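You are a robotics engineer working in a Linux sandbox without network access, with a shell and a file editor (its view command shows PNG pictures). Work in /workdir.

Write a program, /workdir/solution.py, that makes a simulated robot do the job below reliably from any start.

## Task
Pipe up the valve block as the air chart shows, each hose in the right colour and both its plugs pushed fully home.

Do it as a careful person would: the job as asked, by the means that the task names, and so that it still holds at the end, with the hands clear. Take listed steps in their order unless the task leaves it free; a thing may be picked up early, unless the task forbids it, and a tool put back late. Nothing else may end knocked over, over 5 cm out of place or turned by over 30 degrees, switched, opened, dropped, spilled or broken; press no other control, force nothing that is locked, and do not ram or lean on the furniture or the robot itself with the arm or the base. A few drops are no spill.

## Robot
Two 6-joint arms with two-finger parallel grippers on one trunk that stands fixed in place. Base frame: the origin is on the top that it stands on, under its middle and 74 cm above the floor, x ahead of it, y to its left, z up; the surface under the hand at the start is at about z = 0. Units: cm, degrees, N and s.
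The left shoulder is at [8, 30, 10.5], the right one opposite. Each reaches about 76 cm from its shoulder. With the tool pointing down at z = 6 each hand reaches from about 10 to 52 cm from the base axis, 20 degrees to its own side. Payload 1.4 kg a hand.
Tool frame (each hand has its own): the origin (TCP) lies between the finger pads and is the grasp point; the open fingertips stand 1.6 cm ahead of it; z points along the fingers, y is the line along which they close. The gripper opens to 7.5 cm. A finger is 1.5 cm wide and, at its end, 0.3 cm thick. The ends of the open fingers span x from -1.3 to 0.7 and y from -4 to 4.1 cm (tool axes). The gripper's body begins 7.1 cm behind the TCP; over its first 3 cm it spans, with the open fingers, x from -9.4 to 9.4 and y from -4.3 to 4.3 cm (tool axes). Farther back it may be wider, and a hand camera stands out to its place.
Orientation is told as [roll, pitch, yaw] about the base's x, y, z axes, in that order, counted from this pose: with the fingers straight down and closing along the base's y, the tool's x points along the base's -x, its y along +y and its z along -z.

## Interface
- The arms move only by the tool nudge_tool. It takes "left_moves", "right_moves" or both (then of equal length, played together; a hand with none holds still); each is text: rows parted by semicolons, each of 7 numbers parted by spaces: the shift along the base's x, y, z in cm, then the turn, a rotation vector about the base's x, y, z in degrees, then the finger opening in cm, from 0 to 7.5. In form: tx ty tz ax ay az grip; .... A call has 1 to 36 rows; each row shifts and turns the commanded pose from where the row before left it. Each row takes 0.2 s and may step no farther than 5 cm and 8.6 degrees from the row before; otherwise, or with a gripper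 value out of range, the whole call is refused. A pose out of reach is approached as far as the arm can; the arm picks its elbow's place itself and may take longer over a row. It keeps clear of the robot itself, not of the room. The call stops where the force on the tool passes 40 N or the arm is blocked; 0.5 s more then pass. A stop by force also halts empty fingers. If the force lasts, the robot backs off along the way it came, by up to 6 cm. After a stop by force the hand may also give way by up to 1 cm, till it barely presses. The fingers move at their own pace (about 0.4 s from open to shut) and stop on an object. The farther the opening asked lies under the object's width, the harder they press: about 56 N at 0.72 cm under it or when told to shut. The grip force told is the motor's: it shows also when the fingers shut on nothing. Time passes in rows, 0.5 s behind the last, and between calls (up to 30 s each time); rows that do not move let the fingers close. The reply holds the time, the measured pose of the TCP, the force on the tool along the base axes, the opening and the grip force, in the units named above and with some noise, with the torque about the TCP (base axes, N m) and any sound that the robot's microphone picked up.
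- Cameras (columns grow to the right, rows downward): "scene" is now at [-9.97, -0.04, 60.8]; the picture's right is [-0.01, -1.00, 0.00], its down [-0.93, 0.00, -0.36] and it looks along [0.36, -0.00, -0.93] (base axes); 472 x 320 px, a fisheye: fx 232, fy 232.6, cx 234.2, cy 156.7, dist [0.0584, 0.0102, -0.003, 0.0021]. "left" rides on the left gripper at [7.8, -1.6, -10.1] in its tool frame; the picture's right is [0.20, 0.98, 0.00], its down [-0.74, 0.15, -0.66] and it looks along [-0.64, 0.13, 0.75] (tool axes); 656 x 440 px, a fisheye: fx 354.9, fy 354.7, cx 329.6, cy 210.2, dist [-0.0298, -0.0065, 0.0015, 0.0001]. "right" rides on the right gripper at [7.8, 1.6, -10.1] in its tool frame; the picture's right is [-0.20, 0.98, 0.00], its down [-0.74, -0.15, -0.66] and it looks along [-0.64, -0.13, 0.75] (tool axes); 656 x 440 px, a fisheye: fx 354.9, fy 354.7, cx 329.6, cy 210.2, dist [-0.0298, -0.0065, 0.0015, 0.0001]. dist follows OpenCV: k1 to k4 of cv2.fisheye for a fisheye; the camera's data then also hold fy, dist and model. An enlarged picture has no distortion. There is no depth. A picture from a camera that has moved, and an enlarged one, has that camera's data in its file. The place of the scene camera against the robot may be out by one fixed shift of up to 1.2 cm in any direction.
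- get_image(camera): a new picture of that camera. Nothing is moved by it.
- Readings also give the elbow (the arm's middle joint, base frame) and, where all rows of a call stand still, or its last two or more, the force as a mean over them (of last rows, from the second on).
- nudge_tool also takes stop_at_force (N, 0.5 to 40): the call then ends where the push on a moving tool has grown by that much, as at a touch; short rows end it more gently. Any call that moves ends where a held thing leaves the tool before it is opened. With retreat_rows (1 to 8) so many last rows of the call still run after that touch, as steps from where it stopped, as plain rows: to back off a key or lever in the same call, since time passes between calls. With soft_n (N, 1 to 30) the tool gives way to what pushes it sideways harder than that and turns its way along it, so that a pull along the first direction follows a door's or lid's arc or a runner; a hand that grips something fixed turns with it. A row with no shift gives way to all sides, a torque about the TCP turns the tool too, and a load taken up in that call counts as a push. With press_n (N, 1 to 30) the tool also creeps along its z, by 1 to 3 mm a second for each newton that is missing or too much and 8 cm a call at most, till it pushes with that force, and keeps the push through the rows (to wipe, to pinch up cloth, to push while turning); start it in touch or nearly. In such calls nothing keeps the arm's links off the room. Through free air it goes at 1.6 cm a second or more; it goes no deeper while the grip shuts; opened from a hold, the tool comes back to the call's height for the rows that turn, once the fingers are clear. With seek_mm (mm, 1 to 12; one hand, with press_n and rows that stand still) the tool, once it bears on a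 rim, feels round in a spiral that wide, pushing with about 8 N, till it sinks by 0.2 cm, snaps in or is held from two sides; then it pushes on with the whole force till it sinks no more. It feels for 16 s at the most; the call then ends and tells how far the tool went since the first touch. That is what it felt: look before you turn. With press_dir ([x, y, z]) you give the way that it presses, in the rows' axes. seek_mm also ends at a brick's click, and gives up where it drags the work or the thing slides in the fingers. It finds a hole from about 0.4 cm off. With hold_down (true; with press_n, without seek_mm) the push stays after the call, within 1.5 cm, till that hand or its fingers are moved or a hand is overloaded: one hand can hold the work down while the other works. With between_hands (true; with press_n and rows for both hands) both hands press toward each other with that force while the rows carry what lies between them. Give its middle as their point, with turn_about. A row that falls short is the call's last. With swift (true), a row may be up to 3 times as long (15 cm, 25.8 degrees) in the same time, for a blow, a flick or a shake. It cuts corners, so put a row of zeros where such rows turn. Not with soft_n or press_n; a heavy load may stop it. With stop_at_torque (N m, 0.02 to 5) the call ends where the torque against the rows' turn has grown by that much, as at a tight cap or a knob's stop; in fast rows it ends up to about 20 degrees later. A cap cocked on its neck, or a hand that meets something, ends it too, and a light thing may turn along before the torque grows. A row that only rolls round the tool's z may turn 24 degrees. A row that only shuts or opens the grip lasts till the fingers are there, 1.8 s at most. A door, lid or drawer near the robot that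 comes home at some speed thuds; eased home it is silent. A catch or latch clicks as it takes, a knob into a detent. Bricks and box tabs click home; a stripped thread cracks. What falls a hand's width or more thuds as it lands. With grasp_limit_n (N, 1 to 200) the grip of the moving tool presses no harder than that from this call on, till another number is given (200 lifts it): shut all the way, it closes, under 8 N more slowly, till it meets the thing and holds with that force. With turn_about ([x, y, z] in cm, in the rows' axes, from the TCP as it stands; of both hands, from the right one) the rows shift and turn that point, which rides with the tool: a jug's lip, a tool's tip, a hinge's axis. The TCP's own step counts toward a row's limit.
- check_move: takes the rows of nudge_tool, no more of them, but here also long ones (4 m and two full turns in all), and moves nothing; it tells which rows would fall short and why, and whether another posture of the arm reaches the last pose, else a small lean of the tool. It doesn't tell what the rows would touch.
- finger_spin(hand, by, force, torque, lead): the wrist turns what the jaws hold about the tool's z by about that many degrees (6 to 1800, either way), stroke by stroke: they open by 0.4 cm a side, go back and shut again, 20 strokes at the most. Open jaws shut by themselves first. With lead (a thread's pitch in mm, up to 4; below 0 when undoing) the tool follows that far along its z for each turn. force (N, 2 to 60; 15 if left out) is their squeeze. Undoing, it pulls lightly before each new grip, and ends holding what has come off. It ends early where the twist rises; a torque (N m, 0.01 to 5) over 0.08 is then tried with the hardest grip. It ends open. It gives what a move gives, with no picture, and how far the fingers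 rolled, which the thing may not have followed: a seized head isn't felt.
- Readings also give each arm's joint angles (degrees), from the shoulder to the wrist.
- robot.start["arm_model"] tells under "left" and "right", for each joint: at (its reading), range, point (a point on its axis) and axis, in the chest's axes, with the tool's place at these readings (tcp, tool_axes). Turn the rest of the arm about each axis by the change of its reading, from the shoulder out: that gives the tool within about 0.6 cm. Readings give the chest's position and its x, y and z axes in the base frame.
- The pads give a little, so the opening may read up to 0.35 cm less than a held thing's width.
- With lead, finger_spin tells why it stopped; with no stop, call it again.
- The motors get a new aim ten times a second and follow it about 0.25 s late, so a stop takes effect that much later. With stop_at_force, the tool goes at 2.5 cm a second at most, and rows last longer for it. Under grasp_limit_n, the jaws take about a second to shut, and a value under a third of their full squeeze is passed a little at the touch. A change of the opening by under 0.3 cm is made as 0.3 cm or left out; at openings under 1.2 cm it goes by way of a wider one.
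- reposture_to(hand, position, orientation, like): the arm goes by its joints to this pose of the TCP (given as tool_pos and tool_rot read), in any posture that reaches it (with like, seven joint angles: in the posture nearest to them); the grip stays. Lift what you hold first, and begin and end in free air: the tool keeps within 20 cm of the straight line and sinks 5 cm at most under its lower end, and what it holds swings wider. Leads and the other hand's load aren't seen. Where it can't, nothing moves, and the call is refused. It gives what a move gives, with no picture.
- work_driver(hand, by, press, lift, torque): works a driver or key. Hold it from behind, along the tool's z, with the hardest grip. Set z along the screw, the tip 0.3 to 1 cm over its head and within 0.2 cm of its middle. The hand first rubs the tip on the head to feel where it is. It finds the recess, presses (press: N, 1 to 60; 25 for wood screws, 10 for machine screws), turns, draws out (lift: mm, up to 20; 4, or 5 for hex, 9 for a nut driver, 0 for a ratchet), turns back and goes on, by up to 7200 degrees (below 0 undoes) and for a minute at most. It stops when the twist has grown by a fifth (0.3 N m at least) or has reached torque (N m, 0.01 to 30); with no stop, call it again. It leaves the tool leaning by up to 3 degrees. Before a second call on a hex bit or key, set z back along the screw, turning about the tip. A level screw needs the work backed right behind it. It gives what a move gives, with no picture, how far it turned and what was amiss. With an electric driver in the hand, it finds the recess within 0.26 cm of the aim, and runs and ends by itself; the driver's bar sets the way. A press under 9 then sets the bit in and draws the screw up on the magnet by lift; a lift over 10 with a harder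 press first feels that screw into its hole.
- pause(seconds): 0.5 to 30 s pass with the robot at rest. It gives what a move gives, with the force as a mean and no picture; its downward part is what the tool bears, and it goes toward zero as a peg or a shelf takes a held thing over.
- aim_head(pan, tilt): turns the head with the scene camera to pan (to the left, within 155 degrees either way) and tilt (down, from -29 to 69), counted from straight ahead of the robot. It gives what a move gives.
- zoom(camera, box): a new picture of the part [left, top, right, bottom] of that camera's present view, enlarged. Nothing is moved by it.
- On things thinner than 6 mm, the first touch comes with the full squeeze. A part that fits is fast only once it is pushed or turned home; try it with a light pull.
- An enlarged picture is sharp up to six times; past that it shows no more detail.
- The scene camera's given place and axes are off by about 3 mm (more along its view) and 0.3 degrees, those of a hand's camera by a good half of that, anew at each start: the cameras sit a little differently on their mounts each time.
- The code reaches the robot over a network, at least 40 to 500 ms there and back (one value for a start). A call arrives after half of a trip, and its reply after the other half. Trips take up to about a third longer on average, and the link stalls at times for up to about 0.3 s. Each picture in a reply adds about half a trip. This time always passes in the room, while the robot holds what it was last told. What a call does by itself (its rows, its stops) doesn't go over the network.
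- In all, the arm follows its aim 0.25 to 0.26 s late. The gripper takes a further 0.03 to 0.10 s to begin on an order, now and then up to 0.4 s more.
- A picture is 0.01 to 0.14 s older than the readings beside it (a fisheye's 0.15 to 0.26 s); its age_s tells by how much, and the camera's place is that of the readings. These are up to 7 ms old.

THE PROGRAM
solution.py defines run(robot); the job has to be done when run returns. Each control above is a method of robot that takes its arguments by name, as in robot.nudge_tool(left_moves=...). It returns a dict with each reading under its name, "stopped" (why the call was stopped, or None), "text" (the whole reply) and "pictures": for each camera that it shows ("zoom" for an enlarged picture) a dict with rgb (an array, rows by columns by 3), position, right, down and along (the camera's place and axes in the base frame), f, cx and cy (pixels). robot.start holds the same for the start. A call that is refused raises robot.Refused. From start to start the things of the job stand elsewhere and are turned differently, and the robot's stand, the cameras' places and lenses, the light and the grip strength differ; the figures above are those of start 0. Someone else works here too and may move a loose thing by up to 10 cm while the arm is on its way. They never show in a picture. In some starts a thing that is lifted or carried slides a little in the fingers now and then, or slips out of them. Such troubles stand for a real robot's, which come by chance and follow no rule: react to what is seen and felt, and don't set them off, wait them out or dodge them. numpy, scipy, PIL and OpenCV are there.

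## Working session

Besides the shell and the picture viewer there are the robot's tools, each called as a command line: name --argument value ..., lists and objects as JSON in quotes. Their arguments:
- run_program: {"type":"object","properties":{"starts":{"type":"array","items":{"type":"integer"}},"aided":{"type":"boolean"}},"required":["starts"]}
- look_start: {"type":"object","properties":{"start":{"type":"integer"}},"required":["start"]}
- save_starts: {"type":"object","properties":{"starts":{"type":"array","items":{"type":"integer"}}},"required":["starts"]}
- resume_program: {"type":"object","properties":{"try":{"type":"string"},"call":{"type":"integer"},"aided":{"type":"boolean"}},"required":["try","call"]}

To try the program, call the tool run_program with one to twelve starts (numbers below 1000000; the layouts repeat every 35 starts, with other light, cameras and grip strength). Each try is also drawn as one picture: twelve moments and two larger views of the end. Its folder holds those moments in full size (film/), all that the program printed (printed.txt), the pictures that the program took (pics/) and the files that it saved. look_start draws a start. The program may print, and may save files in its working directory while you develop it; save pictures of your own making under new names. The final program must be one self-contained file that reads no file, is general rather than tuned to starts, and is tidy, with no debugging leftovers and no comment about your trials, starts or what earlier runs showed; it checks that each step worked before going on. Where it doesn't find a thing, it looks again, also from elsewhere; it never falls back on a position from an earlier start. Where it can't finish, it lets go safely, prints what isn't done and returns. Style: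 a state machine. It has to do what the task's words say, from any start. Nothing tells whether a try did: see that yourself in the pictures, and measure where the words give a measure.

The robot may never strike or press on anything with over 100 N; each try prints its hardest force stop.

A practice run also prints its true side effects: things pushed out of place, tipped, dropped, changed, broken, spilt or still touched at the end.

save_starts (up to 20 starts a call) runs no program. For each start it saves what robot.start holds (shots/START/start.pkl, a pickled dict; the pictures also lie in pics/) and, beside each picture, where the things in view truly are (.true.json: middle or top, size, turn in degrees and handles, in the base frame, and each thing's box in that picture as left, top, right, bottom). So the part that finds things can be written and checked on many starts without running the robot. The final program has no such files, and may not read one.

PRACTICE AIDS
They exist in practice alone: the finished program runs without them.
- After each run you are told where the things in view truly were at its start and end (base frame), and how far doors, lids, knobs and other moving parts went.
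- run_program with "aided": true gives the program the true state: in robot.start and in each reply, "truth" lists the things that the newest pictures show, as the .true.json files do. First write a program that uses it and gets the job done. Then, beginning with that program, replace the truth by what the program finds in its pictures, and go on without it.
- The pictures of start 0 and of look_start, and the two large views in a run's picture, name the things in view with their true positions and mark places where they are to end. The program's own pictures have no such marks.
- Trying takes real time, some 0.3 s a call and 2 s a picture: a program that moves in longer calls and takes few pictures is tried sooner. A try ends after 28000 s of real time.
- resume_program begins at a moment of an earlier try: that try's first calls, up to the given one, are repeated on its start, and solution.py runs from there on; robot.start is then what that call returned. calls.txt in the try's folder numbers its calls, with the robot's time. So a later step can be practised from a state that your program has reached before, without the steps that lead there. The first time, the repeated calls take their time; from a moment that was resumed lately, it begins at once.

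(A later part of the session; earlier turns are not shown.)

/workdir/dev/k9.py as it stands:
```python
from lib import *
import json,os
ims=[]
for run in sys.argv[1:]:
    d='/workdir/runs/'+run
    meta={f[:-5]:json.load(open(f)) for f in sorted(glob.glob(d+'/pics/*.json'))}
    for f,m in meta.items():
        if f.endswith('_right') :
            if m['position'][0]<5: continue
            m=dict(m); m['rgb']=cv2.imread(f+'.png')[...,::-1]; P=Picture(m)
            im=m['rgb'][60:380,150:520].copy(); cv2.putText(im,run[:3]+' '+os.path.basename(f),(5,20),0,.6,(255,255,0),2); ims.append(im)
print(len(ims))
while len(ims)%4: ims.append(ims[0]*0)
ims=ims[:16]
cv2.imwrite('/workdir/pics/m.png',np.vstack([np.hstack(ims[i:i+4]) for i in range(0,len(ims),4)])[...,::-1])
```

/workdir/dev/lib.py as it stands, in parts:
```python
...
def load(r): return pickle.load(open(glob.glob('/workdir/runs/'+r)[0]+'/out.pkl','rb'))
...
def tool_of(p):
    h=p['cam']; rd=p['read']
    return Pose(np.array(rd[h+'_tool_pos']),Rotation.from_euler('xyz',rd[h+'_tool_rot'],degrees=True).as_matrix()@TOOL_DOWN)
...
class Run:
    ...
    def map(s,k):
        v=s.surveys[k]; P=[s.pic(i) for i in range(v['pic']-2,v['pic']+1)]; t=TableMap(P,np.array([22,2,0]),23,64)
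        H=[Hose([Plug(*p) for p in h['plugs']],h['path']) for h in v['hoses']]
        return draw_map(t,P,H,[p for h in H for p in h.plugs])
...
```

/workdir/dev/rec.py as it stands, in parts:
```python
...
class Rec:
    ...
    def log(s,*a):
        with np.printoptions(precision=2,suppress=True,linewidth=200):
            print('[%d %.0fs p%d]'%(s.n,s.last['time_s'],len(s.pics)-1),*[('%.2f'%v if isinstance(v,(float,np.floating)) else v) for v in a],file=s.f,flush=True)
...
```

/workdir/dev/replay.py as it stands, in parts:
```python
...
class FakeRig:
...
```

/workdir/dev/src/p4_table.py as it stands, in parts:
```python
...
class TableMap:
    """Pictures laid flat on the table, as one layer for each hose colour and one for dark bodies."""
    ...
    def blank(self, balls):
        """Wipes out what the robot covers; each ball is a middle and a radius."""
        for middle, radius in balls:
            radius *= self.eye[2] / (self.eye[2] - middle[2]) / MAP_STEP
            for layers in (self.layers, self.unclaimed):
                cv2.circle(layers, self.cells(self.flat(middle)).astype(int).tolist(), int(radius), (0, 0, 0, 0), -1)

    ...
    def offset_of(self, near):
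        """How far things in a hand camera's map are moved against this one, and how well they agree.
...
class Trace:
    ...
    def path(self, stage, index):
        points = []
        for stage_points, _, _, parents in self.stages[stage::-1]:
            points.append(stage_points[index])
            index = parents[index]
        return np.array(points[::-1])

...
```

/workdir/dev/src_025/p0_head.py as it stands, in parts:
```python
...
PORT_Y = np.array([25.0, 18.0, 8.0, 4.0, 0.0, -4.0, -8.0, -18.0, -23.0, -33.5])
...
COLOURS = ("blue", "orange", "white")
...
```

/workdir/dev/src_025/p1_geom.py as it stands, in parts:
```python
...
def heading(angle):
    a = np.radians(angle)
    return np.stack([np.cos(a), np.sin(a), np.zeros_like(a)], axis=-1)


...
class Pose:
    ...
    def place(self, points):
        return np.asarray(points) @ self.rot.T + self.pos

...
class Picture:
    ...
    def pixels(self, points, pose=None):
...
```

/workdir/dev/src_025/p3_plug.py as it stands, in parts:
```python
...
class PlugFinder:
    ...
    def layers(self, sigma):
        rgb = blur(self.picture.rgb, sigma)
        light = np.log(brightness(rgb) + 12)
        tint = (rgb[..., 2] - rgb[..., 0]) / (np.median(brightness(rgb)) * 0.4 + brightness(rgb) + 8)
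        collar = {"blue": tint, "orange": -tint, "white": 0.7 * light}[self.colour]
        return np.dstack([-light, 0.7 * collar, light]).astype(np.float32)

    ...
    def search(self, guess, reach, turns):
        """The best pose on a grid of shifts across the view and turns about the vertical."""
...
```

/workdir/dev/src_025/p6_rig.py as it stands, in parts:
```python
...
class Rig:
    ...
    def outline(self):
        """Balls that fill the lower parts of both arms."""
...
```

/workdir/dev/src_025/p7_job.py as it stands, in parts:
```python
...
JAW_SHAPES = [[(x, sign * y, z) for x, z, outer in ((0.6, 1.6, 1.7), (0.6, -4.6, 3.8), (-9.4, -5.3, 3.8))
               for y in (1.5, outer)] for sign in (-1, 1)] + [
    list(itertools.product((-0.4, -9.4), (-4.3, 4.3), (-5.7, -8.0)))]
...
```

```bash
cd /workdir/dev; cat >> p1.py <<'E'
print()
for ports in ((0,9),(1,8),(2,3,4,5,6,7)):
  for rolled in (0,1):
    R=[r for r in rows if r['port'] in ports and ('14' in r['style'])==rolled and r['depth']>0.7 and '0.0' not in r['style']]
    print(ports,rolled,len(R),'fail',sum(r['depth']<1.3 and not r['ok'] for r in R),'snap at',np.percentile([r['force'] for r in R],[10,50,90]),'felt',np.percentile([-r['pre'][2][0] for r in R],[10,50,90]).round(1),'Fz',np.percentile([r['pre'][2][2] for r in R],[10,50,90]).round(1),'held',np.mean([r['held'][0] for r in R],axis=0).round(2))
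for r in rows:
    if r['port'] in (0,9) and r['depth']>0.7 and (r['force']>=18 or '14' in r['style']): print(r['run'],r['side'],r['style'],r['held'][0],r['ok'],r['depth'],r['force'],r['pre'][2],r['lean'])
E
python p1.py '019* 020* 021* 022* 023* 025* 026* 027* 028*' | sed -n '/^$/,$p'; sed -n '/^def strained/,/^$/p' src/p1_geom.py; grep -n "STIFF" src/*.py
```

```text
(0, 9) 0 108 fail 0 snap at [14. 14. 16.] felt [12.3 16.5 19.1] Fz [-3.3  1.3  4.9] held [ 0.14 -0.03  0.03]
(0, 9) 1 24 fail 9 snap at [14. 16. 22.] felt [12.9 19.1 30.3] Fz [-2.   5.2 11.7] held [ 0.21 -0.03  0.22]
(1, 8) 0 110 fail 0 snap at [14. 14. 16.] felt [13.3 16.6 18.9] Fz [-1.5  1.9  4.5] held [ 0.17 -0.03 -0.02]
(1, 8) 1 10 fail 0 snap at [13.75 16.   16.4 ] felt [11.  17.6 20. ] Fz [-1.7  1.2  4.9] held [ 0.33 -0.07  0.24]
(2, 3, 4, 5, 6, 7) 0 303 fail 5 snap at [14. 16. 18.] felt [15.5 17.8 19.4] Fz [-1.9  0.9  3.8] held [ 0.18 -0.03 -0.  ]
(2, 3, 4, 5, 6, 7) 1 66 fail 0 snap at [14. 16. 18.] felt [15.7 18.  19.2] Fz [-0.8  1.3  3.5] held [ 0.37 -0.02  0.15]
019_start46 left 0, 0 [-0.22 -0.01  0.53] False 1.67 20.0 [-24.68   0.8   -0.07] 37.26
019_start47 right 0, -14 [ 0.47 -0.09  0.12] True 1.49 14.0 [-13.17   1.46  -2.24] 39.87
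019_start49 left 0, 0 [ 0.35 -0.03 -0.04] True 1.41 18.0 [-19.75  -1.25  -1.09] 38.13
019_start76 left 0, -14 [ 0.28 -0.27  0.12] True 1.38 14.0 [-18.78   2.27   6.  ] 37.9
019_start84 left 0, 14 [ 0.28 -0.22  0.28] True 1.43 14.0 [-11.54  -1.63  -3.91] 38.66
020_start113 left 0, -14 [0.45 0.03 0.18] True 1.46 14.0 [-14.28  -1.57  -1.16] 38.88
021_start149 right 0, 14 [0.32 0.16 0.23] True 1.48 14.0 [-13.62  -0.19  -1.38] 37.04
021_start154 right 0, -14 [-0.08  0.04  0.33] False 0.97 24.0 [0.5 0.4 1.5] 34.29
021_start154 right 0, -14 [-0.18  0.02  0.36] False 1.13 22.0 [-24.35   0.15   4.19] 29.72
021_start154 left 15, 14 [-0.02 -0.09  0.76] True 1.59 16.0 [-19.48  -1.78   5.17] 31.46
021_start154 right 0, 0 [ 0.13 -0.02  0.06] True 1.65 18.0 [-18.42   2.28  -1.32] 38.57
021_start155 right 0, 0 [0.03 0.07 0.08] False 1.61 20.0 [-26.98   1.95   8.07] 37.17
022_start180 right 0, -14 [ 0.2  -0.04  0.24] False 1.14 22.0 [-25.13   0.16   7.98] 36.75
022_start180 right 0, -14 [ 0.16 -0.04  0.21] True 1.5 16.0 [-16.53   0.46   0.92] 35.42
022_start184 left 0, 14 [ 0.3  -0.15  0.21] False 1.19 22.0 [-31.57   0.1   10.48] 37.32
022_start184 left 0, 14 [ 0.33 -0.14  0.12] True 1.53 22.0 [-22.51  -0.35   5.16] 34.4
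022_start187 right 0, -14 [0.23 0.05 0.21] True 1.59 14.0 [-14.75   1.24  -0.58] 38.24
022_start194 right 15, -14 [0.16 0.   0.23] True 1.49 16.0 [-16.89   0.41  -1.14] 39.33
023_start211 right 0, 14 [0.14 0.12 0.28] True 1.44 14.0 [-17.06   0.22   2.64] 37.42
023_start214 right 15, -14 [-0.13 -0.15  0.11] True 1.5 22.0 [-30.01   0.78  11.8 ] 40.87
023_start216 right 0, 0 [0.09 0.14 0.09] False 1.6 20.0 [-31.86   1.87  14.6 ] 36.42
023_start219 right 15, 14 [ 0.31 -0.03  0.18] False 1.08 22.0 [-32.45  -1.26  10.28] 36.49
023_start219 right 15, 14 [ 0.32 -0.04  0.2 ] True 1.47 16.0 [-21.55  -0.45   6.99] 34.76
023_start224 right 15, 14 [-0.14 -0.26  0.16] True 1.5 16.0 [-12.76  -0.45  -2.43] 46.16
023_start225 right 0.0, 0.0 [0.35 0.08 0.18] False 1.64 20.0 [-31.3    0.17  13.53] 37.81
025_start289 right 15, 0 [-0.02 -0.03  0.18] True 1.59 20.0 [-19.65  -0.5   -0.44] 46.58
025_start289 left 0, 14 [0.31 0.02 0.18] True 1.51 14.0 [-18.25   0.64   5.33] 37.61
027_start289 left 0, 14 [0.31 0.07 0.15] False 1.06 20.0 [-30.45   0.6   11.71] 36.55
027_start289 left 0, 14 [0.36 0.06 0.12] False 1.06 20.0 [-29.89   0.23  11.92] 32.12
028_start289 left 0, 14 [0.34 0.05 0.15] False 1.13 22.0 [-26.38   0.29  11.54] 36.56
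028_start289 left 0, 14 [0.41 0.06 0.08] False 0.77 20.0 [-28.65   0.23  10.25] 32.47
def strained(side, pose, point, force):
    """The pose to ask for so that the soft joints hold `pose` while `point` pushes with `force`."""
    joints, carried = arm_joints(side, pose), pose.local(point)
    levers = np.array([arm_pose(side, joints + step).place(carried) - point for step in np.eye(6) * 0.01])
    torques = levers @ force / 100.0 / np.radians(0.01)
    return arm_pose(side, joints + np.degrees(torques / JOINT_STIFFNESS))

src/p0_head.py:29:JOINT_STIFFNESS = np.array([400.0, 400.0, 400.0, 13.0, 13.0, 13.0])
src/p1_geom.py:126:    return arm_pose(side, joints + np.degrees(torques / JOINT_STIFFNESS))
src/p5_plan.py:12:STIFF_LENGTH = 8.5
src/p5_plan.py:382:            yield cost + 0.6 * max(back - STIFF_LENGTH, 0.0), laid, goal
```

```bash
cd /workdir/runs; awk -F'[][ ]' '($2>=12 && $2<=50) || $2>=255' 028_start289/log.txt | grep -v "support\|port [0-9]* [0-9N]" | cut -c1-230; sed -n '/def offset_of/,/^$/p' ../dev/src/p4_table.py; sed -n '/def offset_of/,/^$/p' ../dev/src_024/p4_table.py
```

```text
[12 701s p9]   hose blue [1, 2] 0
[12 701s p9]   hose orange [5, 8] 0
[12 701s p9]   hose orange [6, 7] 0
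[12 701s p9]   hose blue [(17.3, 12.1, -105, 1.0), (26.6, 49.5, 68, 0.98)] 1
[12 701s p9]   hose white [(23.9, 34.5, 98, 0.84), (33.7, -13.9, -83, 0.74)] 1
[12 701s p9] STATE plan
[12 701s p9] MOVE shift 6.22 right white [ 33.67 -13.95   0.7 ] -82.50 port None (0.0, 0.0) grip [32.2  -7.08  1.2 ] [103.5   8.  -21. ] goal [ 23.67 -26.97   2.1 ] laid [ 27.   -33.95   0.7 ] slide 6.71
[12 701s p9] STATE approach
[13 713s p9]    . right n 36 [23.79, -13.31, 17.05] [0.3, -29.4, 43.1] F [0.3, 0.9, 1.8] w 2.76  
[14 717s p9]    . right n 16 [30.02, -7.18, 6.11] [-20.5, -7.7, 105.7] F [0.3, -0.4, 1.3] w 2.76  
[14 717s p9] STATE take_hose
[15 717s p10] offset [-0.47  0.88  0.31] 0.48
[16 719s p10]    . right n 3 [31.61, -6.29, 4.14] [-21.0, -7.1, 106.3] F [-2.2, -1.0, -0.2] w 2.76  
[17 721s p10]    . right n 17 [32.09, -5.96, 2.39] [-22.1, -7.3, 106.3] F [-1.9, -1.2, 2.2] w 2.73 {'stop_at_force': 5} ["stopped in row 11 (right hand): the force on the tool changed by as much as was asked; the commanded pose no
[18 723s p10]    . right n 2 [32.21, -5.98, 2.44] [-22.5, -7.4, 106.3] F [0.13, 1.12, 1.65] w 1.35  
[19 724s p10]    . right n 11 [32.29, -5.98, 2.34] [-22.6, -7.4, 106.2] F [-1.6, -0.3, 1.4] w 1.35 {'stop_at_force': 5} ["stopped in row 4 (right hand): the force on the tool changed by as much as was asked; the commanded pose now
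[20 725s p10]    . right n 2 [32.33, -5.97, 2.42] [-22.4, -7.4, 106.2] F [-1.32, -1.25, 0.85] w 0.00  
[20 725s p10] SNAG the fingers have missed the hose 
[20 725s p10] STATE release
[21 727s p10]    . right n 2 [31.77, -6.26, 2.2] [-20.6, -7.0, 106.3] F [-2.59, -2.12, 0.23] w 2.79  
[21 727s p10] STATE withdraw
[22 734s p10]    . right n 36 [22.4, -53.03, 18.68] [-1.6, -30.8, -54.5] F [-0.8, 1.0, -1.3] w 2.79  
[23 739s p10]    . right n 18 [-20.96, -57.27, 19.02] [-0.8, -29.9, -135.0] F [1.6, 2.1, -0.7] w 2.79  
[23 739s p10] STATE check_fittings
[26 739s p13] STATE survey
[29 739s p16]   hose blue [1, 2] 0
[29 739s p16]   hose orange [5, 8] 0
[29 739s p16]   hose orange [6, 7] 0
[29 739s p16]   hose blue [(17.3, 12.1, -105, 1.0), (26.6, 49.5, 68, 0.98)] 1
[29 739s p16]   hose white [(24.1, 34.5, 98, 0.93), (34.3, -13.7, -83, 0.68)] 1
[29 739s p16] STATE plan
[29 739s p16] MOVE shift 11.01 right white [ 34.27 -13.75   0.7 ] -82.50 port None (0.0, 0.0) grip [32.77 -7.81  1.2 ] [106.5   8.  -21. ] goal [ 24.22 -27.84   2.1 ] laid [ 27.   -33.75   0.7 ] slide 7.00
[29 739s p16] STATE approach
[30 751s p16]    . right n 36 [24.09, -13.98, 17.3] [-0.1, -30.8, 41.7] F [1.4, 0.9, 0.0] w 2.79  
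[31 755s p16]    . right n 17 [30.16, -7.94, 6.37] [-20.6, -8.3, 109.2] F [-0.5, 0.6, 0.6] w 2.79  
[31 755s p16] STATE take_hose
[32 755s p17] offset [-1.09  2.13  0.83] 0.60
[33 756s p17]    . right n 4 [31.82, -5.77, 4.79] [-21.4, -7.6, 109.5] F [0.5, 0.3, 0.9] w 2.79  
[34 759s p17]    . right n 18 [32.11, -5.54, 2.69] [-22.4, -7.3, 109.5] F [-1.6, -0.9, 3.6] w 2.79 {'stop_at_force': 5} ["stopped in row 12 (right hand): the force on the tool changed by as much as was asked; the commanded pose no
[35 761s p17]    . right n 2 [32.23, -5.42, 2.88] [-22.8, -7.0, 109.5] F [-0.82, -1.66, 2.02] w 1.29  
[36 762s p17]    . right n 11 [32.32, -5.6, 2.38] [-23.3, -6.9, 109.3] F [-1.4, -2.2, 3.4] w 1.29 {'stop_at_force': 5} ["stopped in row 6 (right hand): the force on the tool changed by as much as was asked; the commanded pose now 
[37 764s p17]    . right n 2 [32.37, -5.6, 2.39] [-23.3, -6.9, 109.3] F [-0.83, -1.5, 1.28] w 0.00  
[37 764s p17] SNAG the fingers have missed the hose 
[37 764s p17] STATE release
[38 765s p17]    . right n 2 [32.42, -5.48, 2.57] [-23.6, -6.6, 110.2] F [-1.91, -0.48, 4.52] w 2.70  
[38 765s p17] STATE withdraw
[39 773s p17]    . right n 36 [26.46, -48.5, 18.17] [1.2, -30.4, -43.0] F [-0.6, 1.6, -1.5] w 2.79  
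[40 777s p17]    . right n 21 [-21.58, -57.47, 18.7] [1.3, -29.9, -135.7] F [1.2, 2.1, -2.0] w 2.79  
[40 777s p17] STATE check_fittings
[43 777s p20] STATE survey
[46 777s p23]   hose blue [1, 2] 0
[46 777s p23]   hose orange [5, 8] 0
[46 777s p23]   hose orange [6, 7] 0
[46 777s p23]   hose blue [(17.3, 12.1, -105, 1.0), (26.6, 49.5, 68, 0.98)] 1
[46 777s p23]   hose white [(24.1, 34.5, 98, 0.93), (33.9, -13.9, -75, 0.63)] 1
[46 777s p23] STATE plan
[46 777s p23] MOVE shift 10.57 left white [ 33.94 -13.93   0.7 ] -75.00 port None (0.0, 0.0) grip [32.13 -7.88  1.02] [-70.5  36.    0. ] goal [ 23.31 -23.81   1.92] laid [ 27.   -29.93   0.7 ] slide 6.94
[46 777s p23] STATE approach
[47 790s p23]    . left n 36 [24.55, 14.05, 17.23] [-0.1, -29.9, -40.2] F [0.8, -0.5, 0.6] w 2.82  
[48 793s p23]    . left n 15 [30.09, -7.58, 6.15] [0.1, -35.3, -70.0] F [-0.5, 0.2, 1.2] w 2.82  
[48 793s p23] STATE take_hose
[49 793s p24] offset [-0.4  -2.99  1.38] 0.41
[49 793s p24] SNAG the hose is not where it was 
[49 793s p24] STATE release
[50 794s p24]    . left n 2 [30.12, -7.63, 6.17] [0.1, -35.5, -70.0] F [-0.02, -0.11, 1.04] w 2.82  
[50 794s p24] STATE withdraw
[255 1121s p105]   hose blue [1, 2] 0
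[255 1121s p105]   hose blue [0, 3] 0
[255 1121s p105]   hose orange [5, 8] 0
[255 1121s p105]   hose orange [6, 7] 0
[255 1121s p105]   hose white [(26.6, 34.8, 90, 0.85), (34.1, -13.9, -75, 0.62)] 1
[255 1121s p105] STATE plan
[255 1121s p105] MOVE shift 11.72 right white [ 34.14 -13.93   0.7 ] -75.00 port None (0.0, 0.0) grip [29.49  4.33  1.18] [93.  8.  0.] goal [ 24.76 -18.33   2.08] laid [ 27.   -37.93   0.7 ] slide 7.00
[255 1121s p105] STATE approach
[256 1133s p105]    . right n 36 [25.67, -14.92, 17.31] [0.3, -30.1, 37.9] F [1.7, -0.4, 0.9] w 2.79  
[257 1137s p105]    . right n 18 [29.41, 4.16, 6.44] [-0.1, -7.7, 92.6] F [0.2, 0.9, 0.5] w 2.79  
[257 1137s p105] STATE take_hose
[258 1137s p106] offset [-0.52  1.84  0.76] 0.69
[259 1138s p106]    . right n 3 [29.06, 6.02, 4.71] [0.1, -7.8, 93.8] F [-0.9, -3.4, -0.2] w 2.79  
[260 1142s p106]    . right n 18 [29.04, 6.31, 2.01] [-0.6, -8.1, 93.4] F [-0.5, -1.7, 1.3] w 2.79 {'stop_at_force': 5} ["stopped in row 14 (right hand): the force on the tool changed by as much as was asked; the commanded pose no
[261 1143s p106]    . right n 2 [29.11, 6.44, 2.12] [-0.7, -8.3, 93.3] F [-1.23, -2.72, 0.55] w 1.32  
[262 1144s p106]    . right n 8 [29.11, 6.34, 2.09] [-0.4, -8.1, 93.3] F [-1.9, -2.6, 0.2] w 1.29 {'stop_at_force': 5} ["stopped in row 3 (right hand): the force on the tool changed by as much as was asked; the commanded pose now 
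[263 1145s p106]    . right n 2 [29.06, 6.38, 2.13] [-0.4, -8.2, 93.2] F [-1.64, -3.1, 0.37] w 0.36  
[263 1145s p106] STATE shift
[264 1149s p106]    . right n 9 [21.87, 6.26, 2.62] [0.5, -7.8, 93.2] F [0.9, 2.2, 0.1] w 0.36 {'stop_at_force': 10} 
[265 1164s p106]    . right n 29 [24.12, -16.2, 4.8] [0.3, -8.4, 96.3] F [0.7, -0.6, 1.1] w 0.33 {'stop_at_force': 12} 
[266 1166s p106]    . right n 8 [24.27, -16.22, 2.97] [0.0, -8.1, 96.4] F [0.1, -0.6, 0.9] w 0.33 {'stop_at_force': 5} 
[266 1166s p106] STATE release
[267 1167s p106]    . right n 2 [24.29, -16.23, 2.92] [0.0, -8.1, 96.3] F [-0.45, -0.29, 0.76] w 2.82  
[267 1167s p106] STATE withdraw
[268 1175s p106]    . right n 36 [17.76, -55.79, 18.56] [-1.1, -29.7, -65.8] F [-0.5, 1.2, -1.5] w 2.82  
[269 1179s p106]    . right n 16 [-20.95, -57.24, 18.86] [-0.4, -29.7, -135.3] F [1.6, 1.1, -0.9] w 2.82  
[269 1179s p106] STATE check_fittings
[272 1179s p109] STATE survey
[275 1179s p112]   hose blue [1, 2] 0
[275 1179s p112]   hose blue [0, 3] 0
[275 1179s p112]   hose orange [5, 8] 0
[275 1179s p112]   hose orange [6, 7] 0
[275 1179s p112]   hose white [(21.7, 10.5, 82, 0.84), (23.9, -0.9, 98, 0.79)] 1
[275 1179s p112] STATE plan
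[275 1179s p112] STATE let_go
    def offset_of(self, near):
        """How far things in a hand camera's map are moved against this one, and how well they agree.
        That camera's aim is less sure than its place, so they mostly keep their distance from it."""
        middle, reach = near.points.mean(axis=(0, 1)), 7.0
        half_x, half_y = np.array(near.layers.shape[:2]) // 2 * MAP_STEP + reach
        around = self.at(sheet(middle, LEFT, AHEAD, half_y, half_x, MAP_STEP))
        weights = np.array([1, 1, 1, 0.6], np.float32)
        scores = cv2.matchTemplate(blur(around * weights, 3.5) + 0.004, blur(near.layers * weights, 3.5),
                                   cv2.TM_CCORR_NORMED, mask=1 - cv2.dilate(near.unseen, disc(1.0)))
        ray, shifts = middle - near.eye, sheet(np.zeros(3), LEFT, AHEAD, reach, reach, MAP_STEP)
        across = np.linalg.norm(np.cross(shifts, unit(ray)), axis=-1)
        place, score = best_match(np.nan_to_num(scores, posinf=0.0) - 0.005 * across**2 - (across > 3.8))
        seen = ray + (reach - place * MAP_STEP) @ [LEFT, AHEAD]
        return 0.3 * seen + 0.7 * np.linalg.norm(ray) * unit(seen) - ray, score

    def offset_of(self, near, reach):
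        """How far things in a smaller map seem moved against this one, and how well they agree."""
        half_x, half_y = np.array(near.layers.shape[:2]) // 2 * MAP_STEP + reach
        around = self.at(sheet(near.points.mean(axis=(0, 1)), LEFT, AHEAD, half_y, half_x, MAP_STEP))
        weights = np.array([1, 1, 1, 0.6], np.float32)
        scores = cv2.matchTemplate(blur(around * weights, 3.5) + 0.004, blur(near.layers * weights, 3.5),
                                   cv2.TM_CCORR_NORMED, mask=1 - cv2.dilate(near.unseen, disc(1.0)))
        distances = np.linalg.norm(sheet(np.zeros(3), LEFT, AHEAD, reach, reach, MAP_STEP), axis=-1)
        place, score = best_match(np.nan_to_num(scores, posinf=0.0) - 0.004 * distances**2)
        shift = reach - place * MAP_STEP
        return shift[0] * LEFT + shift[1] * AHEAD, score
```

```bash
cd /workdir/dev; sed -i 's/if f.endswith(.\_right.) :/if f.endswith(("_right","_left")):/' k9.py; python - <<'E'
import cv2,glob,json,numpy as np,os
ims=[]
fs=[f for f in sorted(glob.glob('/workdir/runs/028_start289/pics/*.png')) if f.endswith(('_right.png','_left.png'))]
fs=[f for f in fs if json.load(open(f[:-4]+'.json'))['position'][0]>5]
sel=fs[:3]+fs[-1:]
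o=[f for f in sorted(glob.glob('/workdir/runs/024_start289/pics/4[67]*_right.png'))]
for f in sel+o[:2]:
    im=cv2.imread(f); cv2.putText(im,f.split('/')[3][:3]+' '+os.path.basename(f),(5,20),0,.7,(0,255,255),2); ims.append(im)
while len(ims)%3: ims.append(ims[0]*0)
cv2.imwrite('/workdir/pics/m.png',np.vstack([np.hstack(ims[i:i+3]) for i in range(0,len(ims),3)]))
E
```

```text
(no output)
```

View /workdir/pics/m.png

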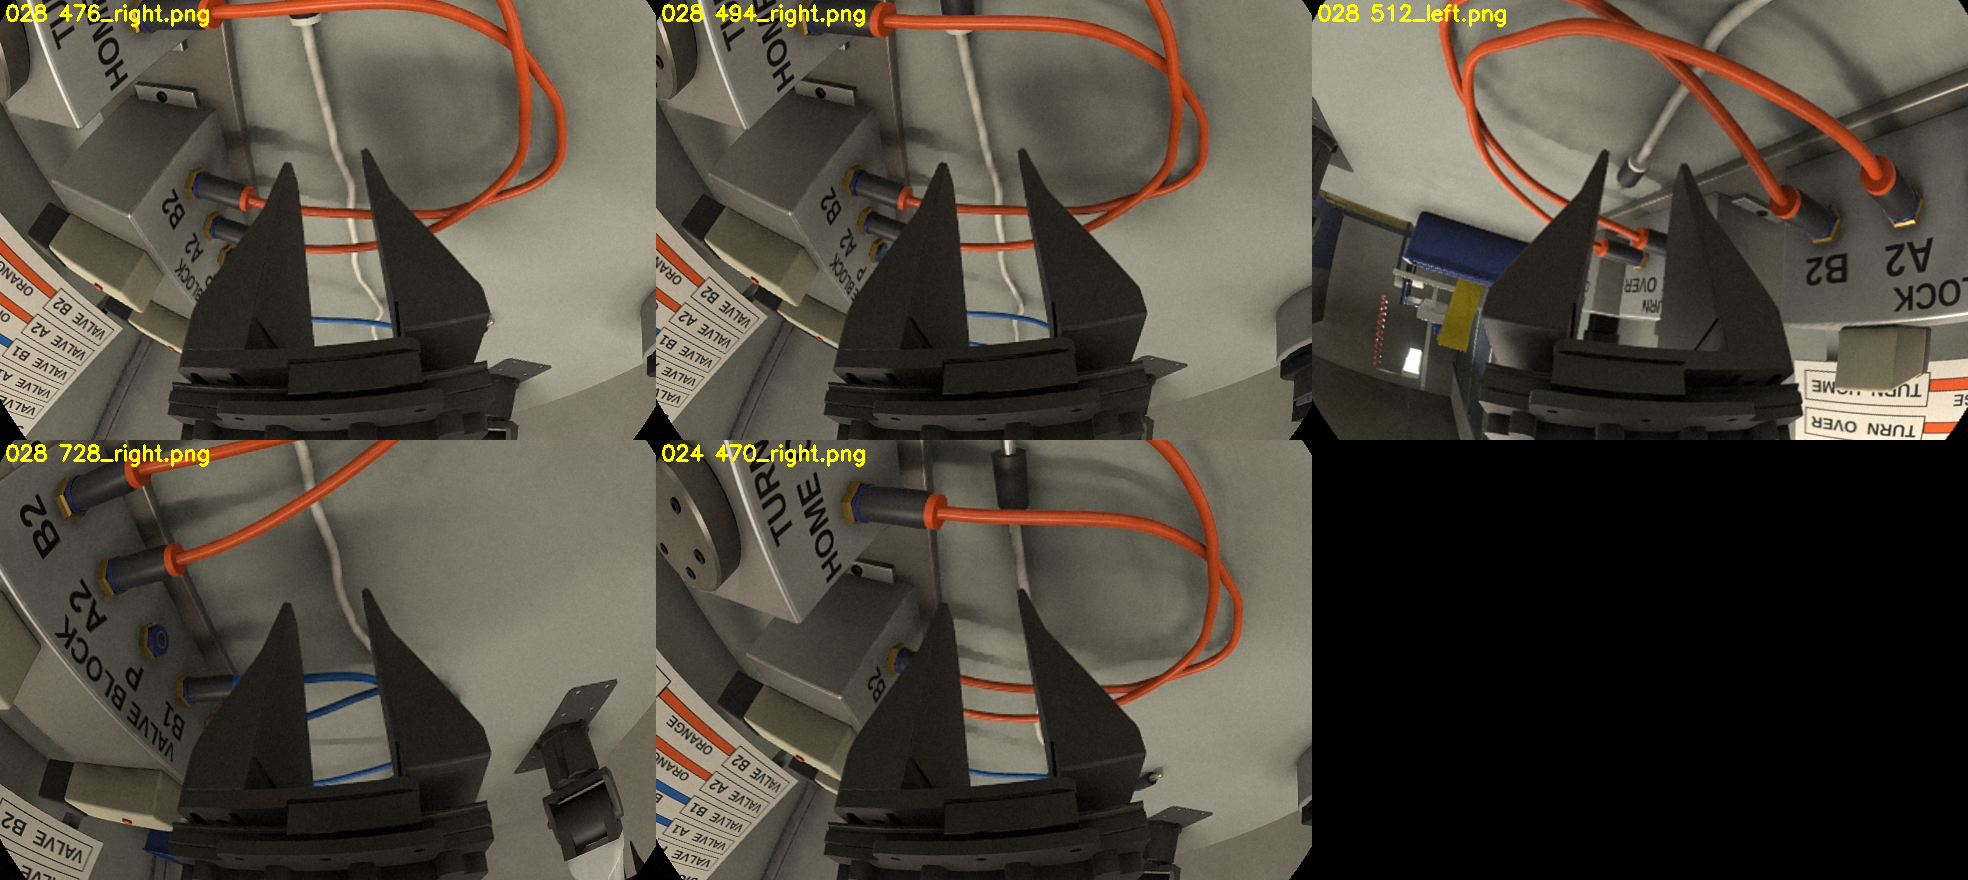

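```bash
cd /workdir/dev; cat o5.py | head -60; echo ------; cat o6.py; sed -n '1,100p' src/p4_table.py
```

```text
from replay import *
r=Run('018_start51'); ims=[]
FING=[np.array([(x,sign*y,z) for z,xs,ys in((1.7,(0.7,-1.3),(1.3,1.8)),(-2.5,(1.3,-4.0),(1.3,3.6)),(-5.5,(1.6,-9.4),(1.3,4.6))) for x in xs for y in ys]) for sign in(-1,1)]+[np.array(list(itertools.product((1.6,-9.4),(-4.6,4.6),(-5.5,-8.0))))]
for i in (229,195):
    P=r.pic(i); T=tool_of(r.pics[i]); im=u8(P.rgb,.6).copy()
    for f in FING: cv2.polylines(im,[cv2.convexHull(np.int32(P.pixels(T.place(f))))],True,(0,255,0))
    ims.append(im)
mont(ims,2)
------
from replay import *
import multiprocessing as mp
vec=lambda s:np.array([float(x) for x in s.split()])
FING=[np.array([(x,sign*y,z) for x,z,outer in((0.6,1.6,1.7),(0.6,-4.6,3.8),(-9.4,-5.3,3.8)) for y in(1.5,outer)]) for sign in(-1,1)]+[np.array(list(itertools.product((-0.4,-9.4),(-4.3,4.3),(-5.7,-8.0))))]
def one(name):
    out=[]; L=open('/workdir/runs/'+name+'/log.txt').read().split('\n'); pn=lambda l:int(l.split()[2][1:-1]); r=Run(name); n=0
    for i,l in enumerate(L):
        if 'MOVE' in l: mv=l; k=next(k for k,v in enumerate(r.surveys) if v['pic']==pn(l))
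        if '] offset' in l:
            pp=pn(l); m=re.search(r'grip \[([^]]*)\] \[([^]]*)\]',mv); g=vec(m.group(1)); kind=mv.split()[4]
            if kind=='fit':
                q=re.search(r'\[([^]]*)\] (\S+)',mv.split('MOVE')[1]); g=vec(q.group(1))-2.25*heading(float(q.group(2)))
            n+=1
            if name in('018_start46','018_start81') and n>14 and n%5: continue
            v=r.surveys[k]; P=[r.pic(j) for j in range(v['pic']-2,v['pic']+1)]
            t=TableMap(P,np.array([22,2,0]),23,64); f=FakeRig(); f.reading=r.pics[v['pic']]['read']; t.blank(f.outline())
            pic=r.pic(pp); a=t.offset_of(TableMap([pic],g,7.0,7.0),3.5); T=tool_of(r.pics[pp])
            for f in FING: cv2.fillConvexPoly(pic.rgb,cv2.convexHull(np.int32(pic.pixels(T.place(f)))),0)
            b=t.offset_of(TableMap([pic],g,7.0,7.0),3.5)
            s=next((x for x in L[i:i+12] if '] sight' in x),None) if kind=='fit' else None
            e=''
            if s:
                eye=pic.pose.pos; q=vec(re.search(r'\[([^]]*)\]',s.split('sight')[1]).group(1)); q=eye+(q-eye)*(eye[2]-.7)/(eye[2]-q[2]); tr=q-vec(re.search(r'\[([^]]*)\]',mv.split('MOVE')[1]).group(1))
                e=(np.linalg.norm((a[0]-tr)[:2]),np.linalg.norm((b[0]-tr)[:2]))
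            out.append((name,pp,kind,mv.split()[7],a,b,e))
    return out
if __name__=='__main__':
    with mp.Pool(2) as pool: R=sum(pool.map(one,[d[14:] for d in sorted(glob.glob('/workdir/runs/018_*'))]),[])
    pickle.dump(R,open('o6.pkl','wb'))
    for name,pp,kind,c,a,b,e in R:
        if kind=='shift' and (min(a[1],b[1])<0.55 or np.linalg.norm(a[0]-b[0])>1): print(name,pp,c,a[0][:2],'%.2f'%a[1],b[0][:2],'%.2f'%b[1])
    E=np.array([x[6] for x in R if x[6]]); print(len(E),np.percentile(E,[50,80,90,95,100],axis=0).T)
    print(np.percentile([(x[4][1],x[5][1]) for x in R if x[2]=='shift'],[5,10,25,50,75],axis=0).T)


# ---------------------------------------------------------------- hoses on the table

MAP_STEP, MAP_Z = 0.1, 0.6
DARK = len(COLOURS)
TRACE_STEP = 0.6
SAG_LENGTH = 13.0


def disc(radius):
    return cv2.getStructuringElement(cv2.MORPH_ELLIPSE, (2 * round(radius / MAP_STEP) + 1,) * 2)


class TableMap:
    """Pictures laid flat on the table, as one layer for each hose colour and one for dark bodies."""

    def __init__(self, pictures, centre, half_x, half_y):
        self.eye = pictures[0].pose.pos
        self.points = sheet(np.array([*centre[:2], MAP_Z]), LEFT, AHEAD, half_y, half_x, MAP_STEP)
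        rgb = blur(mosaic(pictures, self.points), 0.8)
        grey = brightness(rgb)
        light = grey / (cv2.medianBlur(np.clip(grey, 0, 255).astype(np.uint8), 61) + 1.0)
        plain = ramp(np.ptp(rgb, axis=-1) / (rgb.max(axis=-1) + 12), 0.35, 0.15)
        blue = ramp((rgb[..., 2] - rgb[..., 0]) / (rgb[..., 2] + 12), 0.2, 0.45)
        self.shade = np.log(grey + 10)
        ridge = cv2.morphologyEx(self.shade, cv2.MORPH_TOPHAT, disc(0.7))
        self.totes = cv2.morphologyEx((blur(blue, 1.5) > 0.3).astype(np.uint8), cv2.MORPH_OPEN, disc(1.5))
        self.layers = np.dstack([blue, hose_orange(rgb), ramp(ridge, 0.08, 0.25) * ramp(light, 1.06, 1.22) * plain,
                                 ramp(light, 0.8, 0.55) * plain]).astype(np.float32)
        self.unseen = (grey < 1).astype(np.uint8)
        self.layers[cv2.dilate(self.totes | self.unseen, disc(0.4)) > 0] = 0.0
        self.unclaimed = np.pad(self.layers[1:-1, 1:-1], ((1, 1), (1, 1), (0, 0)))

    def cells(self, points):
        return (points - self.points[0, 0])[..., 1::-1] / MAP_STEP

    def blank(self, balls):
        """Wipes out what the robot covers; each ball is a middle and a radius."""
        for middle, radius in balls:
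            radius *= self.eye[2] / (self.eye[2] - middle[2]) / MAP_STEP
            for layers in (self.layers, self.unclaimed):
                cv2.circle(layers, self.cells(self.flat(middle)).astype(int).tolist(), int(radius), (0, 0, 0, 0), -1)

    def claim_jig(self, jig):
        """Takes the blocks and the bright edge of their plate out of the search for hoses."""
        x, y, _ = np.moveaxis(jig.local(self.points), -1, 0)
        self.unclaimed[(np.abs(y + 2.0) < 40.0) & (x > 2.0)] = 0.0
        self.unclaimed[(np.abs(y + 2.0) < 40.0) & (np.abs(x + 0.2) < 0.3), COLOURS.index("white")] = 0.0

    def claim(self, hose):
        """Takes a finished hose out of the search for the others."""
        line = cv2.polylines(np.zeros_like(self.totes), [np.int32(self.cells(self.flat(hose.path)))], False, 1, 7)
        self.unclaimed[line > 0, COLOURS.index(hose.colour)] = 0.0

    def covered(self, hose, hoses):
        """The points at which something else lies across a hose.
        Where two of one colour cross, the lower one is the less evenly lit."""
        path = self.flat(hose.path)
        points = np.vstack([path, (path[1:] + path[:-1]) / 2])
        own = self.at(points, self.unclaimed)[:, COLOURS.index(hose.colour)]
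        found = [points[(own < 0.25) & (self.at(points).max(axis=1) > 0.5)]]
        for twin in (self.flat(other.path) for other in hoses if other is not hose and other.colour == hose.colour):
            gap = gaps(path, twin)
            crossing = path[[gap.argmin()]]
            if gap.min() < 0.45 and self.mottling(path, crossing) > 1.5 * self.mottling(twin, crossing):
                found.append(crossing)
        return np.vstack(found)

    def mottling(self, path, point):
        middle = gaps(path, point).argmin()
        near = path[max(middle - 3, 0):middle + 4]
        return np.abs(np.diff(self.at(np.linspace(near[:-1], near[1:], 7), self.shade), axis=0)).sum()

    def at(self, points, layers=None):
        return lookup(self.layers if layers is None else layers, self.cells(points))

    def flat(self, points):
        """Where points above the table show in the map."""
        return self.eye + (points - self.eye) * (self.eye[2] - MAP_Z) / (self.eye[2] - points[..., 2:])

    def raised(self, points, heights):
        return self.eye + (points - self.eye) * (self.eye[2] - heights[:, None]) / (self.eye[2] - MAP_Z)

    def offset_of(self, near):
        """How far things in a hand camera's map are moved against this one, and how well they agree.
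        That camera's aim is less sure than its place, so they mostly keep their distance from it."""
        middle, reach = near.points.mean(axis=(0, 1)), 7.0
        half_x, half_y = np.array(near.layers.shape[:2]) // 2 * MAP_STEP + reach
        around = self.at(sheet(middle, LEFT, AHEAD, half_y, half_x, MAP_STEP))
        weights = np.array([1, 1, 1, 0.6], np.float32)
        scores = cv2.matchTemplate(blur(around * weights, 3.5) + 0.004, blur(near.layers * weights, 3.5),
                                   cv2.TM_CCORR_NORMED, mask=1 - cv2.dilate(near.unseen, disc(1.0)))
        ray, shifts = middle - near.eye, sheet(np.zeros(3), LEFT, AHEAD, reach, reach, MAP_STEP)
        across = np.linalg.norm(np.cross(shifts, unit(ray)), axis=-1)
        place, score = best_match(np.nan_to_num(scores, posinf=0.0) - 0.005 * across**2 - (across > 3.8))
        seen = ray + (reach - place * MAP_STEP) @ [LEFT, AHEAD]
        return 0.3 * seen + 0.7 * np.linalg.norm(ray) * unit(seen) - ray, score
```

```bash
cd /workdir/dev; cat replay.py | head -50; cat s5.py | head -30; cat > o7.py <<'E'
from s5 import *
import multiprocessing as mp
vec=lambda s:np.array([float(x) for x in s.split()])
def one(name):
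    out=[]; L=open('/workdir/runs/'+name+'/log.txt').read().split('\n'); pn=lambda l:int(l.split()[2][1:-1]); r=Run(name)
    seats=[]
    for i,l in enumerate(L):
        if 'STATE survey' in l: seats=[]
        m=re.search(r'hose (\w+) \[(.*)\] ',l)
        if m:
            for p in eval('['+m[2]+']'):
                if isinstance(p,int): seats.append((m[1],p))
        if '] jig' in l: jy=vec(re.search(r'jig \[(.*?)\]',l)[1])[1]
        if 'MOVE' in l: mv=l; k=next(k for k,v in enumerate(r.surveys) if v['pic']==pn(l))
        if '] offset' in l:
            if '289' in name: jy=5
            pp=pn(l); m=re.search(r'grip \[([^]]*)\] \[([^]]*)\]',mv); g=vec(m.group(1)); kind=mv.split()[4]; col=mv.split()[7]
            q=re.search(r'\[([^]]*)\] (\S+)',mv.split('MOVE')[1]); mid=vec(q.group(1))
            if kind=='fit': g=mid-2.25*heading(float(q.group(2)))
            hang={c for c,p in seats if abs(PORT_Y[p]+jy-g[1])<8 and g[0]>20}-{col}
            if not hang: continue
            v=r.surveys[k]; P=[r.pic(j) for j in range(v['pic']-2,v['pic']+1)]
            t=TableMap(P,np.array([22,2,0]),23,64); f=FakeRig(); f.reading=r.pics[v['pic']]['read']; t.blank(f.outline())
            pic=r.pic(pp); T=tool_of(r.pics[pp])
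            for f in JAW_SHAPES: cv2.fillConvexPoly(pic.rgb,cv2.convexHull(np.int32(pic.pixels(T.place(f)))),0)
            near=TableMap([pic],g,7.0,7.0); a=t.offset_of(near)
            for c in hang: t.layers[...,COLOURS.index(c)]*=0.3; near.layers[...,COLOURS.index(c)]*=0.3
            b=t.offset_of(near)
            s=next((x for x in L[i:i+12] if '] sight' in x),None) if kind=='fit' else None
            tr=vec(re.search(r'\[([^]]*)\]',s.split('sight')[1]).group(1))-mid if s else None
            out.append((name,pp,kind,col,hang,g,a,b,tr))
    return out
if __name__=='__main__':
    names=[d[14:] for g in ('021*','022*','023*','028*') for d in sorted(glob.glob('/workdir/runs/'+g))]
    with mp.Pool(2) as pool: R=sum(pool.map(one,names),[])
    np.set_printoptions(precision=2,suppress=True)
    for name,pp,kind,c,hang,g,a,b,tr in R:
        if np.linalg.norm(a[0]-b[0])>0.4 or min(a[1],b[1])<0.55: print(name,pp,kind,c,hang,g[:2],a[0],'%.2f'%a[1],b[0],'%.2f'%b[1],tr)
    print(len(R))
E
time python o7.py
```

```text
"""replays the surveys of runs through the present map_hoses and planner"""
from lib import *
import re
LINES=[Line('white',(4,9)),Line('blue',(1,2)),Line('blue',(0,3)),Line('orange',(5,8)),Line('orange',(6,7))]
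class FakeRig:
    outline=Rig.outline
def survey(r,k,earlier):
    v=r.surveys[k]; P=[r.pic(i) for i in range(v['pic']-2,v['pic']+1)]; t=TableMap(P,np.array([22,2,0]),23,64); jig=Pose(*v['jig'])
    f=FakeRig(); f.reading=r.pics[v['pic']]['read']; t.blank(f.outline())
    seated=[Plug(*p) for h in v['hoses'] for p in h['plugs'] if p[4] is not None]
    return t,P,jig,seated,map_hoses(t,jig,LINES,seated,earlier)
def truth(r,k):
    v=r.surveys[k]; T={}
    for p in r.pics[v['pic']-2:v['pic']+1]:
        for t in p['truth'] or []:
            if 'plug' in t['name']: T[tuple(t['centre'])]=t['name'].split()[0]
    return T
def one(name,plan=True):
    r=Run(name); earlier={c:[] for c in COLOURS}; out=[]
    for k in range(min(len(r.surveys),28)):
        t,P,jig,seated,H=survey(r,k,earlier); T=truth(r,k); msg=[]
        for h in H:
            if h.verdict<1 and h.loose(): msg.append('unsure-'+h.colour[0])
            for p in h.loose():
                d=min([np.linalg.norm(np.array(c)[:2]-p.middle[:2]) for c,n in T.items() if n==p.colour and c[2]<4]+[99])
                if T and (d>2 or not p.score): msg.append('%s(%.0f,%.0f) s%.2f d%.1f'%(p.colour[0],*p.middle[:2],p.score,d))
        if len(H)<5: msg.append('only %d'%len(H))
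        m=None
        if plan:
            t0=time.time(); m=Planner(Room(jig,t,[p.port for p in seated]),LINES,H,History()).next_move()
            m=('%s %.1f %s %s (%.0f,%.0f) %s %s %.1fs'%(m.kind,m.cost,m.side,m.plug.colour,*m.plug.middle[:2],m.port,m.style if m.kind=='fit' else '%s>%s %s'%(m.grip.pos[:2],m.goal.pos[:2],tool_angles(m.grip.rot).round()),time.time()-t0)) if m else 'NONE'
        out.append('%s %2d n%d %s   %s'%(name[4:],k,len(seated),m,' ; '.join(msg)))
    return out
if __name__=='__main__':
    import multiprocessing as mp
    names=sorted(d[14:] for d in glob.glob('/workdir/runs/'+sys.argv[1]))
    with mp.Pool(2) as pool:
        for o in pool.imap(one,names): print('\n'.join(o))
from replay import *
def state(name,k):
    r=Run(name); earlier={c:[] for c in COLOURS}
    t,P,jig,seated,H=survey(r,k,earlier); room=Room(jig,t,[p.port for p in seated]); return Planner(room,LINES,H,History()),t,P,H
if __name__=='__main__':
  pl,t,P,H=state(sys.argv[1],int(sys.argv[2])); room=pl.room
  print({k:round(v,1) for k,v in pl.port_costs.items()})
  for hose,plug,port,bias in pl.wanted():
    if bias>-20: continue
    print('plug',plug.middle,port,'fits',sorted(round(m.cost,1) for m in pl.fits(hose,plug,port))[:4])
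    for c,m in pl.resting_places(hose,plug,port):
        q=plug.moved(m); print('  place %.1f'%c,q.middle[:2],round(bearing(q.axis)))
    pl.drags=lambda *a:[]
    for m in sorted(pl.shifts(hose,plug,port),key=lambda m:m.cost)[:8]:
        q=plug.moved(m.goal@m.grip.inverse())
        print('%.1f'%m.cost,m.side,m.grip.pos,tool_angles(m.grip.rot),q.middle[:2],round(bearing(q.axis)),room.way_across(m.side,m.grip,m.goal) is not None,room.way_in(m.side,m.grip) is not None)
021_start105 117 shift white {'orange'} [ 25.2  -18.82] [ 0.4  -0.72 -0.23] 0.73 [0.25 0.1  0.06] 0.84 None
021_start141 227 fit white {'orange'} [ 27.98 -28.72] [ 0.69 -0.91  0.65] 0.75 [ 0.66 -0.34  0.32] 0.89 [ 0.86 -0.8  -0.52]
021_start149 174 shift white {'orange'} [31.74 -7.42] [0.34 0.73 0.39] 0.60 [0.53 0.03 0.13] 0.77 None
021_start154 128 shift white {'orange'} [22.03 -9.29] [-0.58  1.74  0.66] 0.80 [-0.52  1.12  0.4 ] 0.81 None
021_start154 135 shift white {'orange'} [27.35 -4.44] [-0.3   0.01 -0.01] 0.68 [ 0.07  0.41 -0.15] 0.80 None
021_start154 307 shift white {'orange'} [24.84  4.22] [-0.63 -0.83  0.31] 0.63 [-0.67  0.44 -0.2 ] 0.76 None
021_start154 328 fit white {'orange'} [ 27.9 -15.4] [-0.18  1.08 -0.18] 0.70 [0.54 0.84 0.27] 0.85 [-0.84  0.79  0.53]
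021_start155 94 fit white {'blue'} [27.8 27.7] [-0.72  1.65  0.9 ] 0.62 [-0.76  0.18  0.03] 0.79 [-0.97  0.01 -0.31]
021_start76 211 fit blue {'white'} [31.24  5.04] [-1.03 -2.8   1.46] 0.30 [-1.03 -2.8   1.46] 0.31 [-0.81 -1.95  0.98]
022_start175 130 fit white {'blue'} [27.4 26.7] [0.41 0.88 0.56] 0.70 [-0.12 -0.18 -0.12] 0.75 [-0.16 -0.43 -0.37]
022_start175 151 shift white {'orange'} [ 24.83 -18.53] [ 0.34 -0.52 -0.15] 0.72 [ 0.27 -0.03  0.02] 0.84 None
022_start184 170 shift white {'orange'} [32.18 -5.96] [-0.4   0.06 -0.05] 0.50 [-0.23 -0.32 -0.19] 0.73 None
022_start184 177 shift white {'orange'} [31.65 -5.29] [-0.24 -3.01  1.42] 0.47 [-0.41 -3.01  1.37] 0.48 None
022_start184 184 shift white {'orange'} [32.55 -8.34] [-1.23  1.44  0.63] 0.59 [-0.43  0.01 -0.02] 0.51 None
022_start184 198 fit white {'blue'} [26.8 11.1] [-0.11  0.94  0.55] 0.47 [-0.18  0.38  0.21] 0.77 [-0.41 -0.73  0.32]
022_start189 118 shift white {'orange'} [22.09 -8.3 ] [-0.98  1.46  0.56] 0.84 [-0.88  1.05  0.38] 0.84 None
022_start189 132 fit white {'orange'} [ 28.36 -13.45] [ 0.02  0.03 -0.01] 0.65 [ 0.28 -0.27  0.23] 0.80 [-0.3   0.28  0.26]
022_start189 191 shift blue {'orange', 'white'} [30.95  6.7 ] [-1.06 -1.52  0.52] 0.60 [-1.12 -0.93  0.25] 0.72 None
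022_start189 217 shift blue {'orange', 'white'} [24.48  9.17] [-0.99 -0.52  0.37] 0.69 [-1.52 -1.05  0.69] 0.74 None
022_start189 224 shift blue {'orange', 'white'} [24.51  8.99] [-0.63  1.72  0.46] 0.50 [-0.68  1.87  0.51] 0.78 None
022_start189 231 shift blue {'white'} [24.89 12.45] [-0.47  2.59  1.02] 0.42 [-1.57  2.15  0.51] 0.52 None
022_start189 260 fit blue {'white'} [22.05 13.17] [-1.31 -2.59  1.63] 0.33 [-1.31 -2.59  1.63] 0.35 [ 1.03 -2.08  0.24]
022_start189 303 fit blue {'white'} [26.8 13.6] [ 0.14 -1.14  0.49] 0.64 [ 0.65 -1.58  0.89] 0.67 [-0.44  0.19 -0.66]
022_start194 198 fit white {'orange'} [ 23.42 -26.52] [ 0.34 -0.84  0.51] 0.77 [ 0.5  -0.49  0.29] 0.85 [0.66 0.25 0.24]
023_start211 214 fit white {'blue'} [20.58 21.12] [ 0.23 -0.27 -0.12] 0.93 [ 0.1  -0.59 -0.33] 0.92 [ 0.03 -1.05 -0.53]
023_start214 113 fit white {'orange'} [ 26.02 -24.72] [-0.88 -1.79  1.1 ] 0.54 [-1.1  -1.23  0.8 ] 0.58 [-0.6  -0.45  0.38]
023_start219 206 shift white {'orange', 'blue'} [26.3   5.94] [-0.26 -2.18  0.94] 0.67 [-0.1  -0.68  0.27] 0.65 None
023_start224 220 fit white {'blue'} [26.38 37.12] [0.23 0.15 0.09] 0.67 [ 0.25 -0.78 -0.46] 0.87 [ 0.03 -1.26 -0.49]
023_start225 100 fit white {'blue'} [28.  27.3] [-0.77  2.    1.12] 0.60 [-1.07  0.21  0.05] 0.75 [-1.12 -0.07 -0.24]
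023_start225 195 shift orange {'blue', 'white'} [30.71 -0.36] [-1.96 -0.34 -0.08] 0.58 [-2.09  0.05 -0.25] 0.54 None
023_start225 279 shift orange {'white'} [ 29.06 -29.91] [0.86 0.47 0.4 ] 0.49 [0.52 0.31 0.23] 0.61 None
023_start259 201 fit white {'blue'} [26.38 36.52] [0.37 0.99 0.6 ] 0.68 [ 0.29 -0.44 -0.26] 0.84 [ 0.16 -0.99 -0.35]
023_start259 229 shift white {'orange'} [ 25.05 -10.98] [-0.78  1.26  0.47] 0.71 [-0.69  0.82  0.29] 0.82 None
028_start289 10 shift white {'orange'} [32.2  -7.08] [-0.48  0.88  0.31] 0.49 [-0.39  0.71  0.24] 0.73 None
028_start289 17 shift white {'orange'} [32.77 -7.81] [-1.09  2.13  0.83] 0.60 [-0.44  0.63  0.2 ] 0.61 None
028_start289 24 shift white {'orange'} [32.13 -7.88] [-0.4  -2.99  1.38] 0.41 [-0.3  -1.54  0.69] 0.49 None
119
real	0m33.615s
user	0m57.550s
sys	0m2.667s
```

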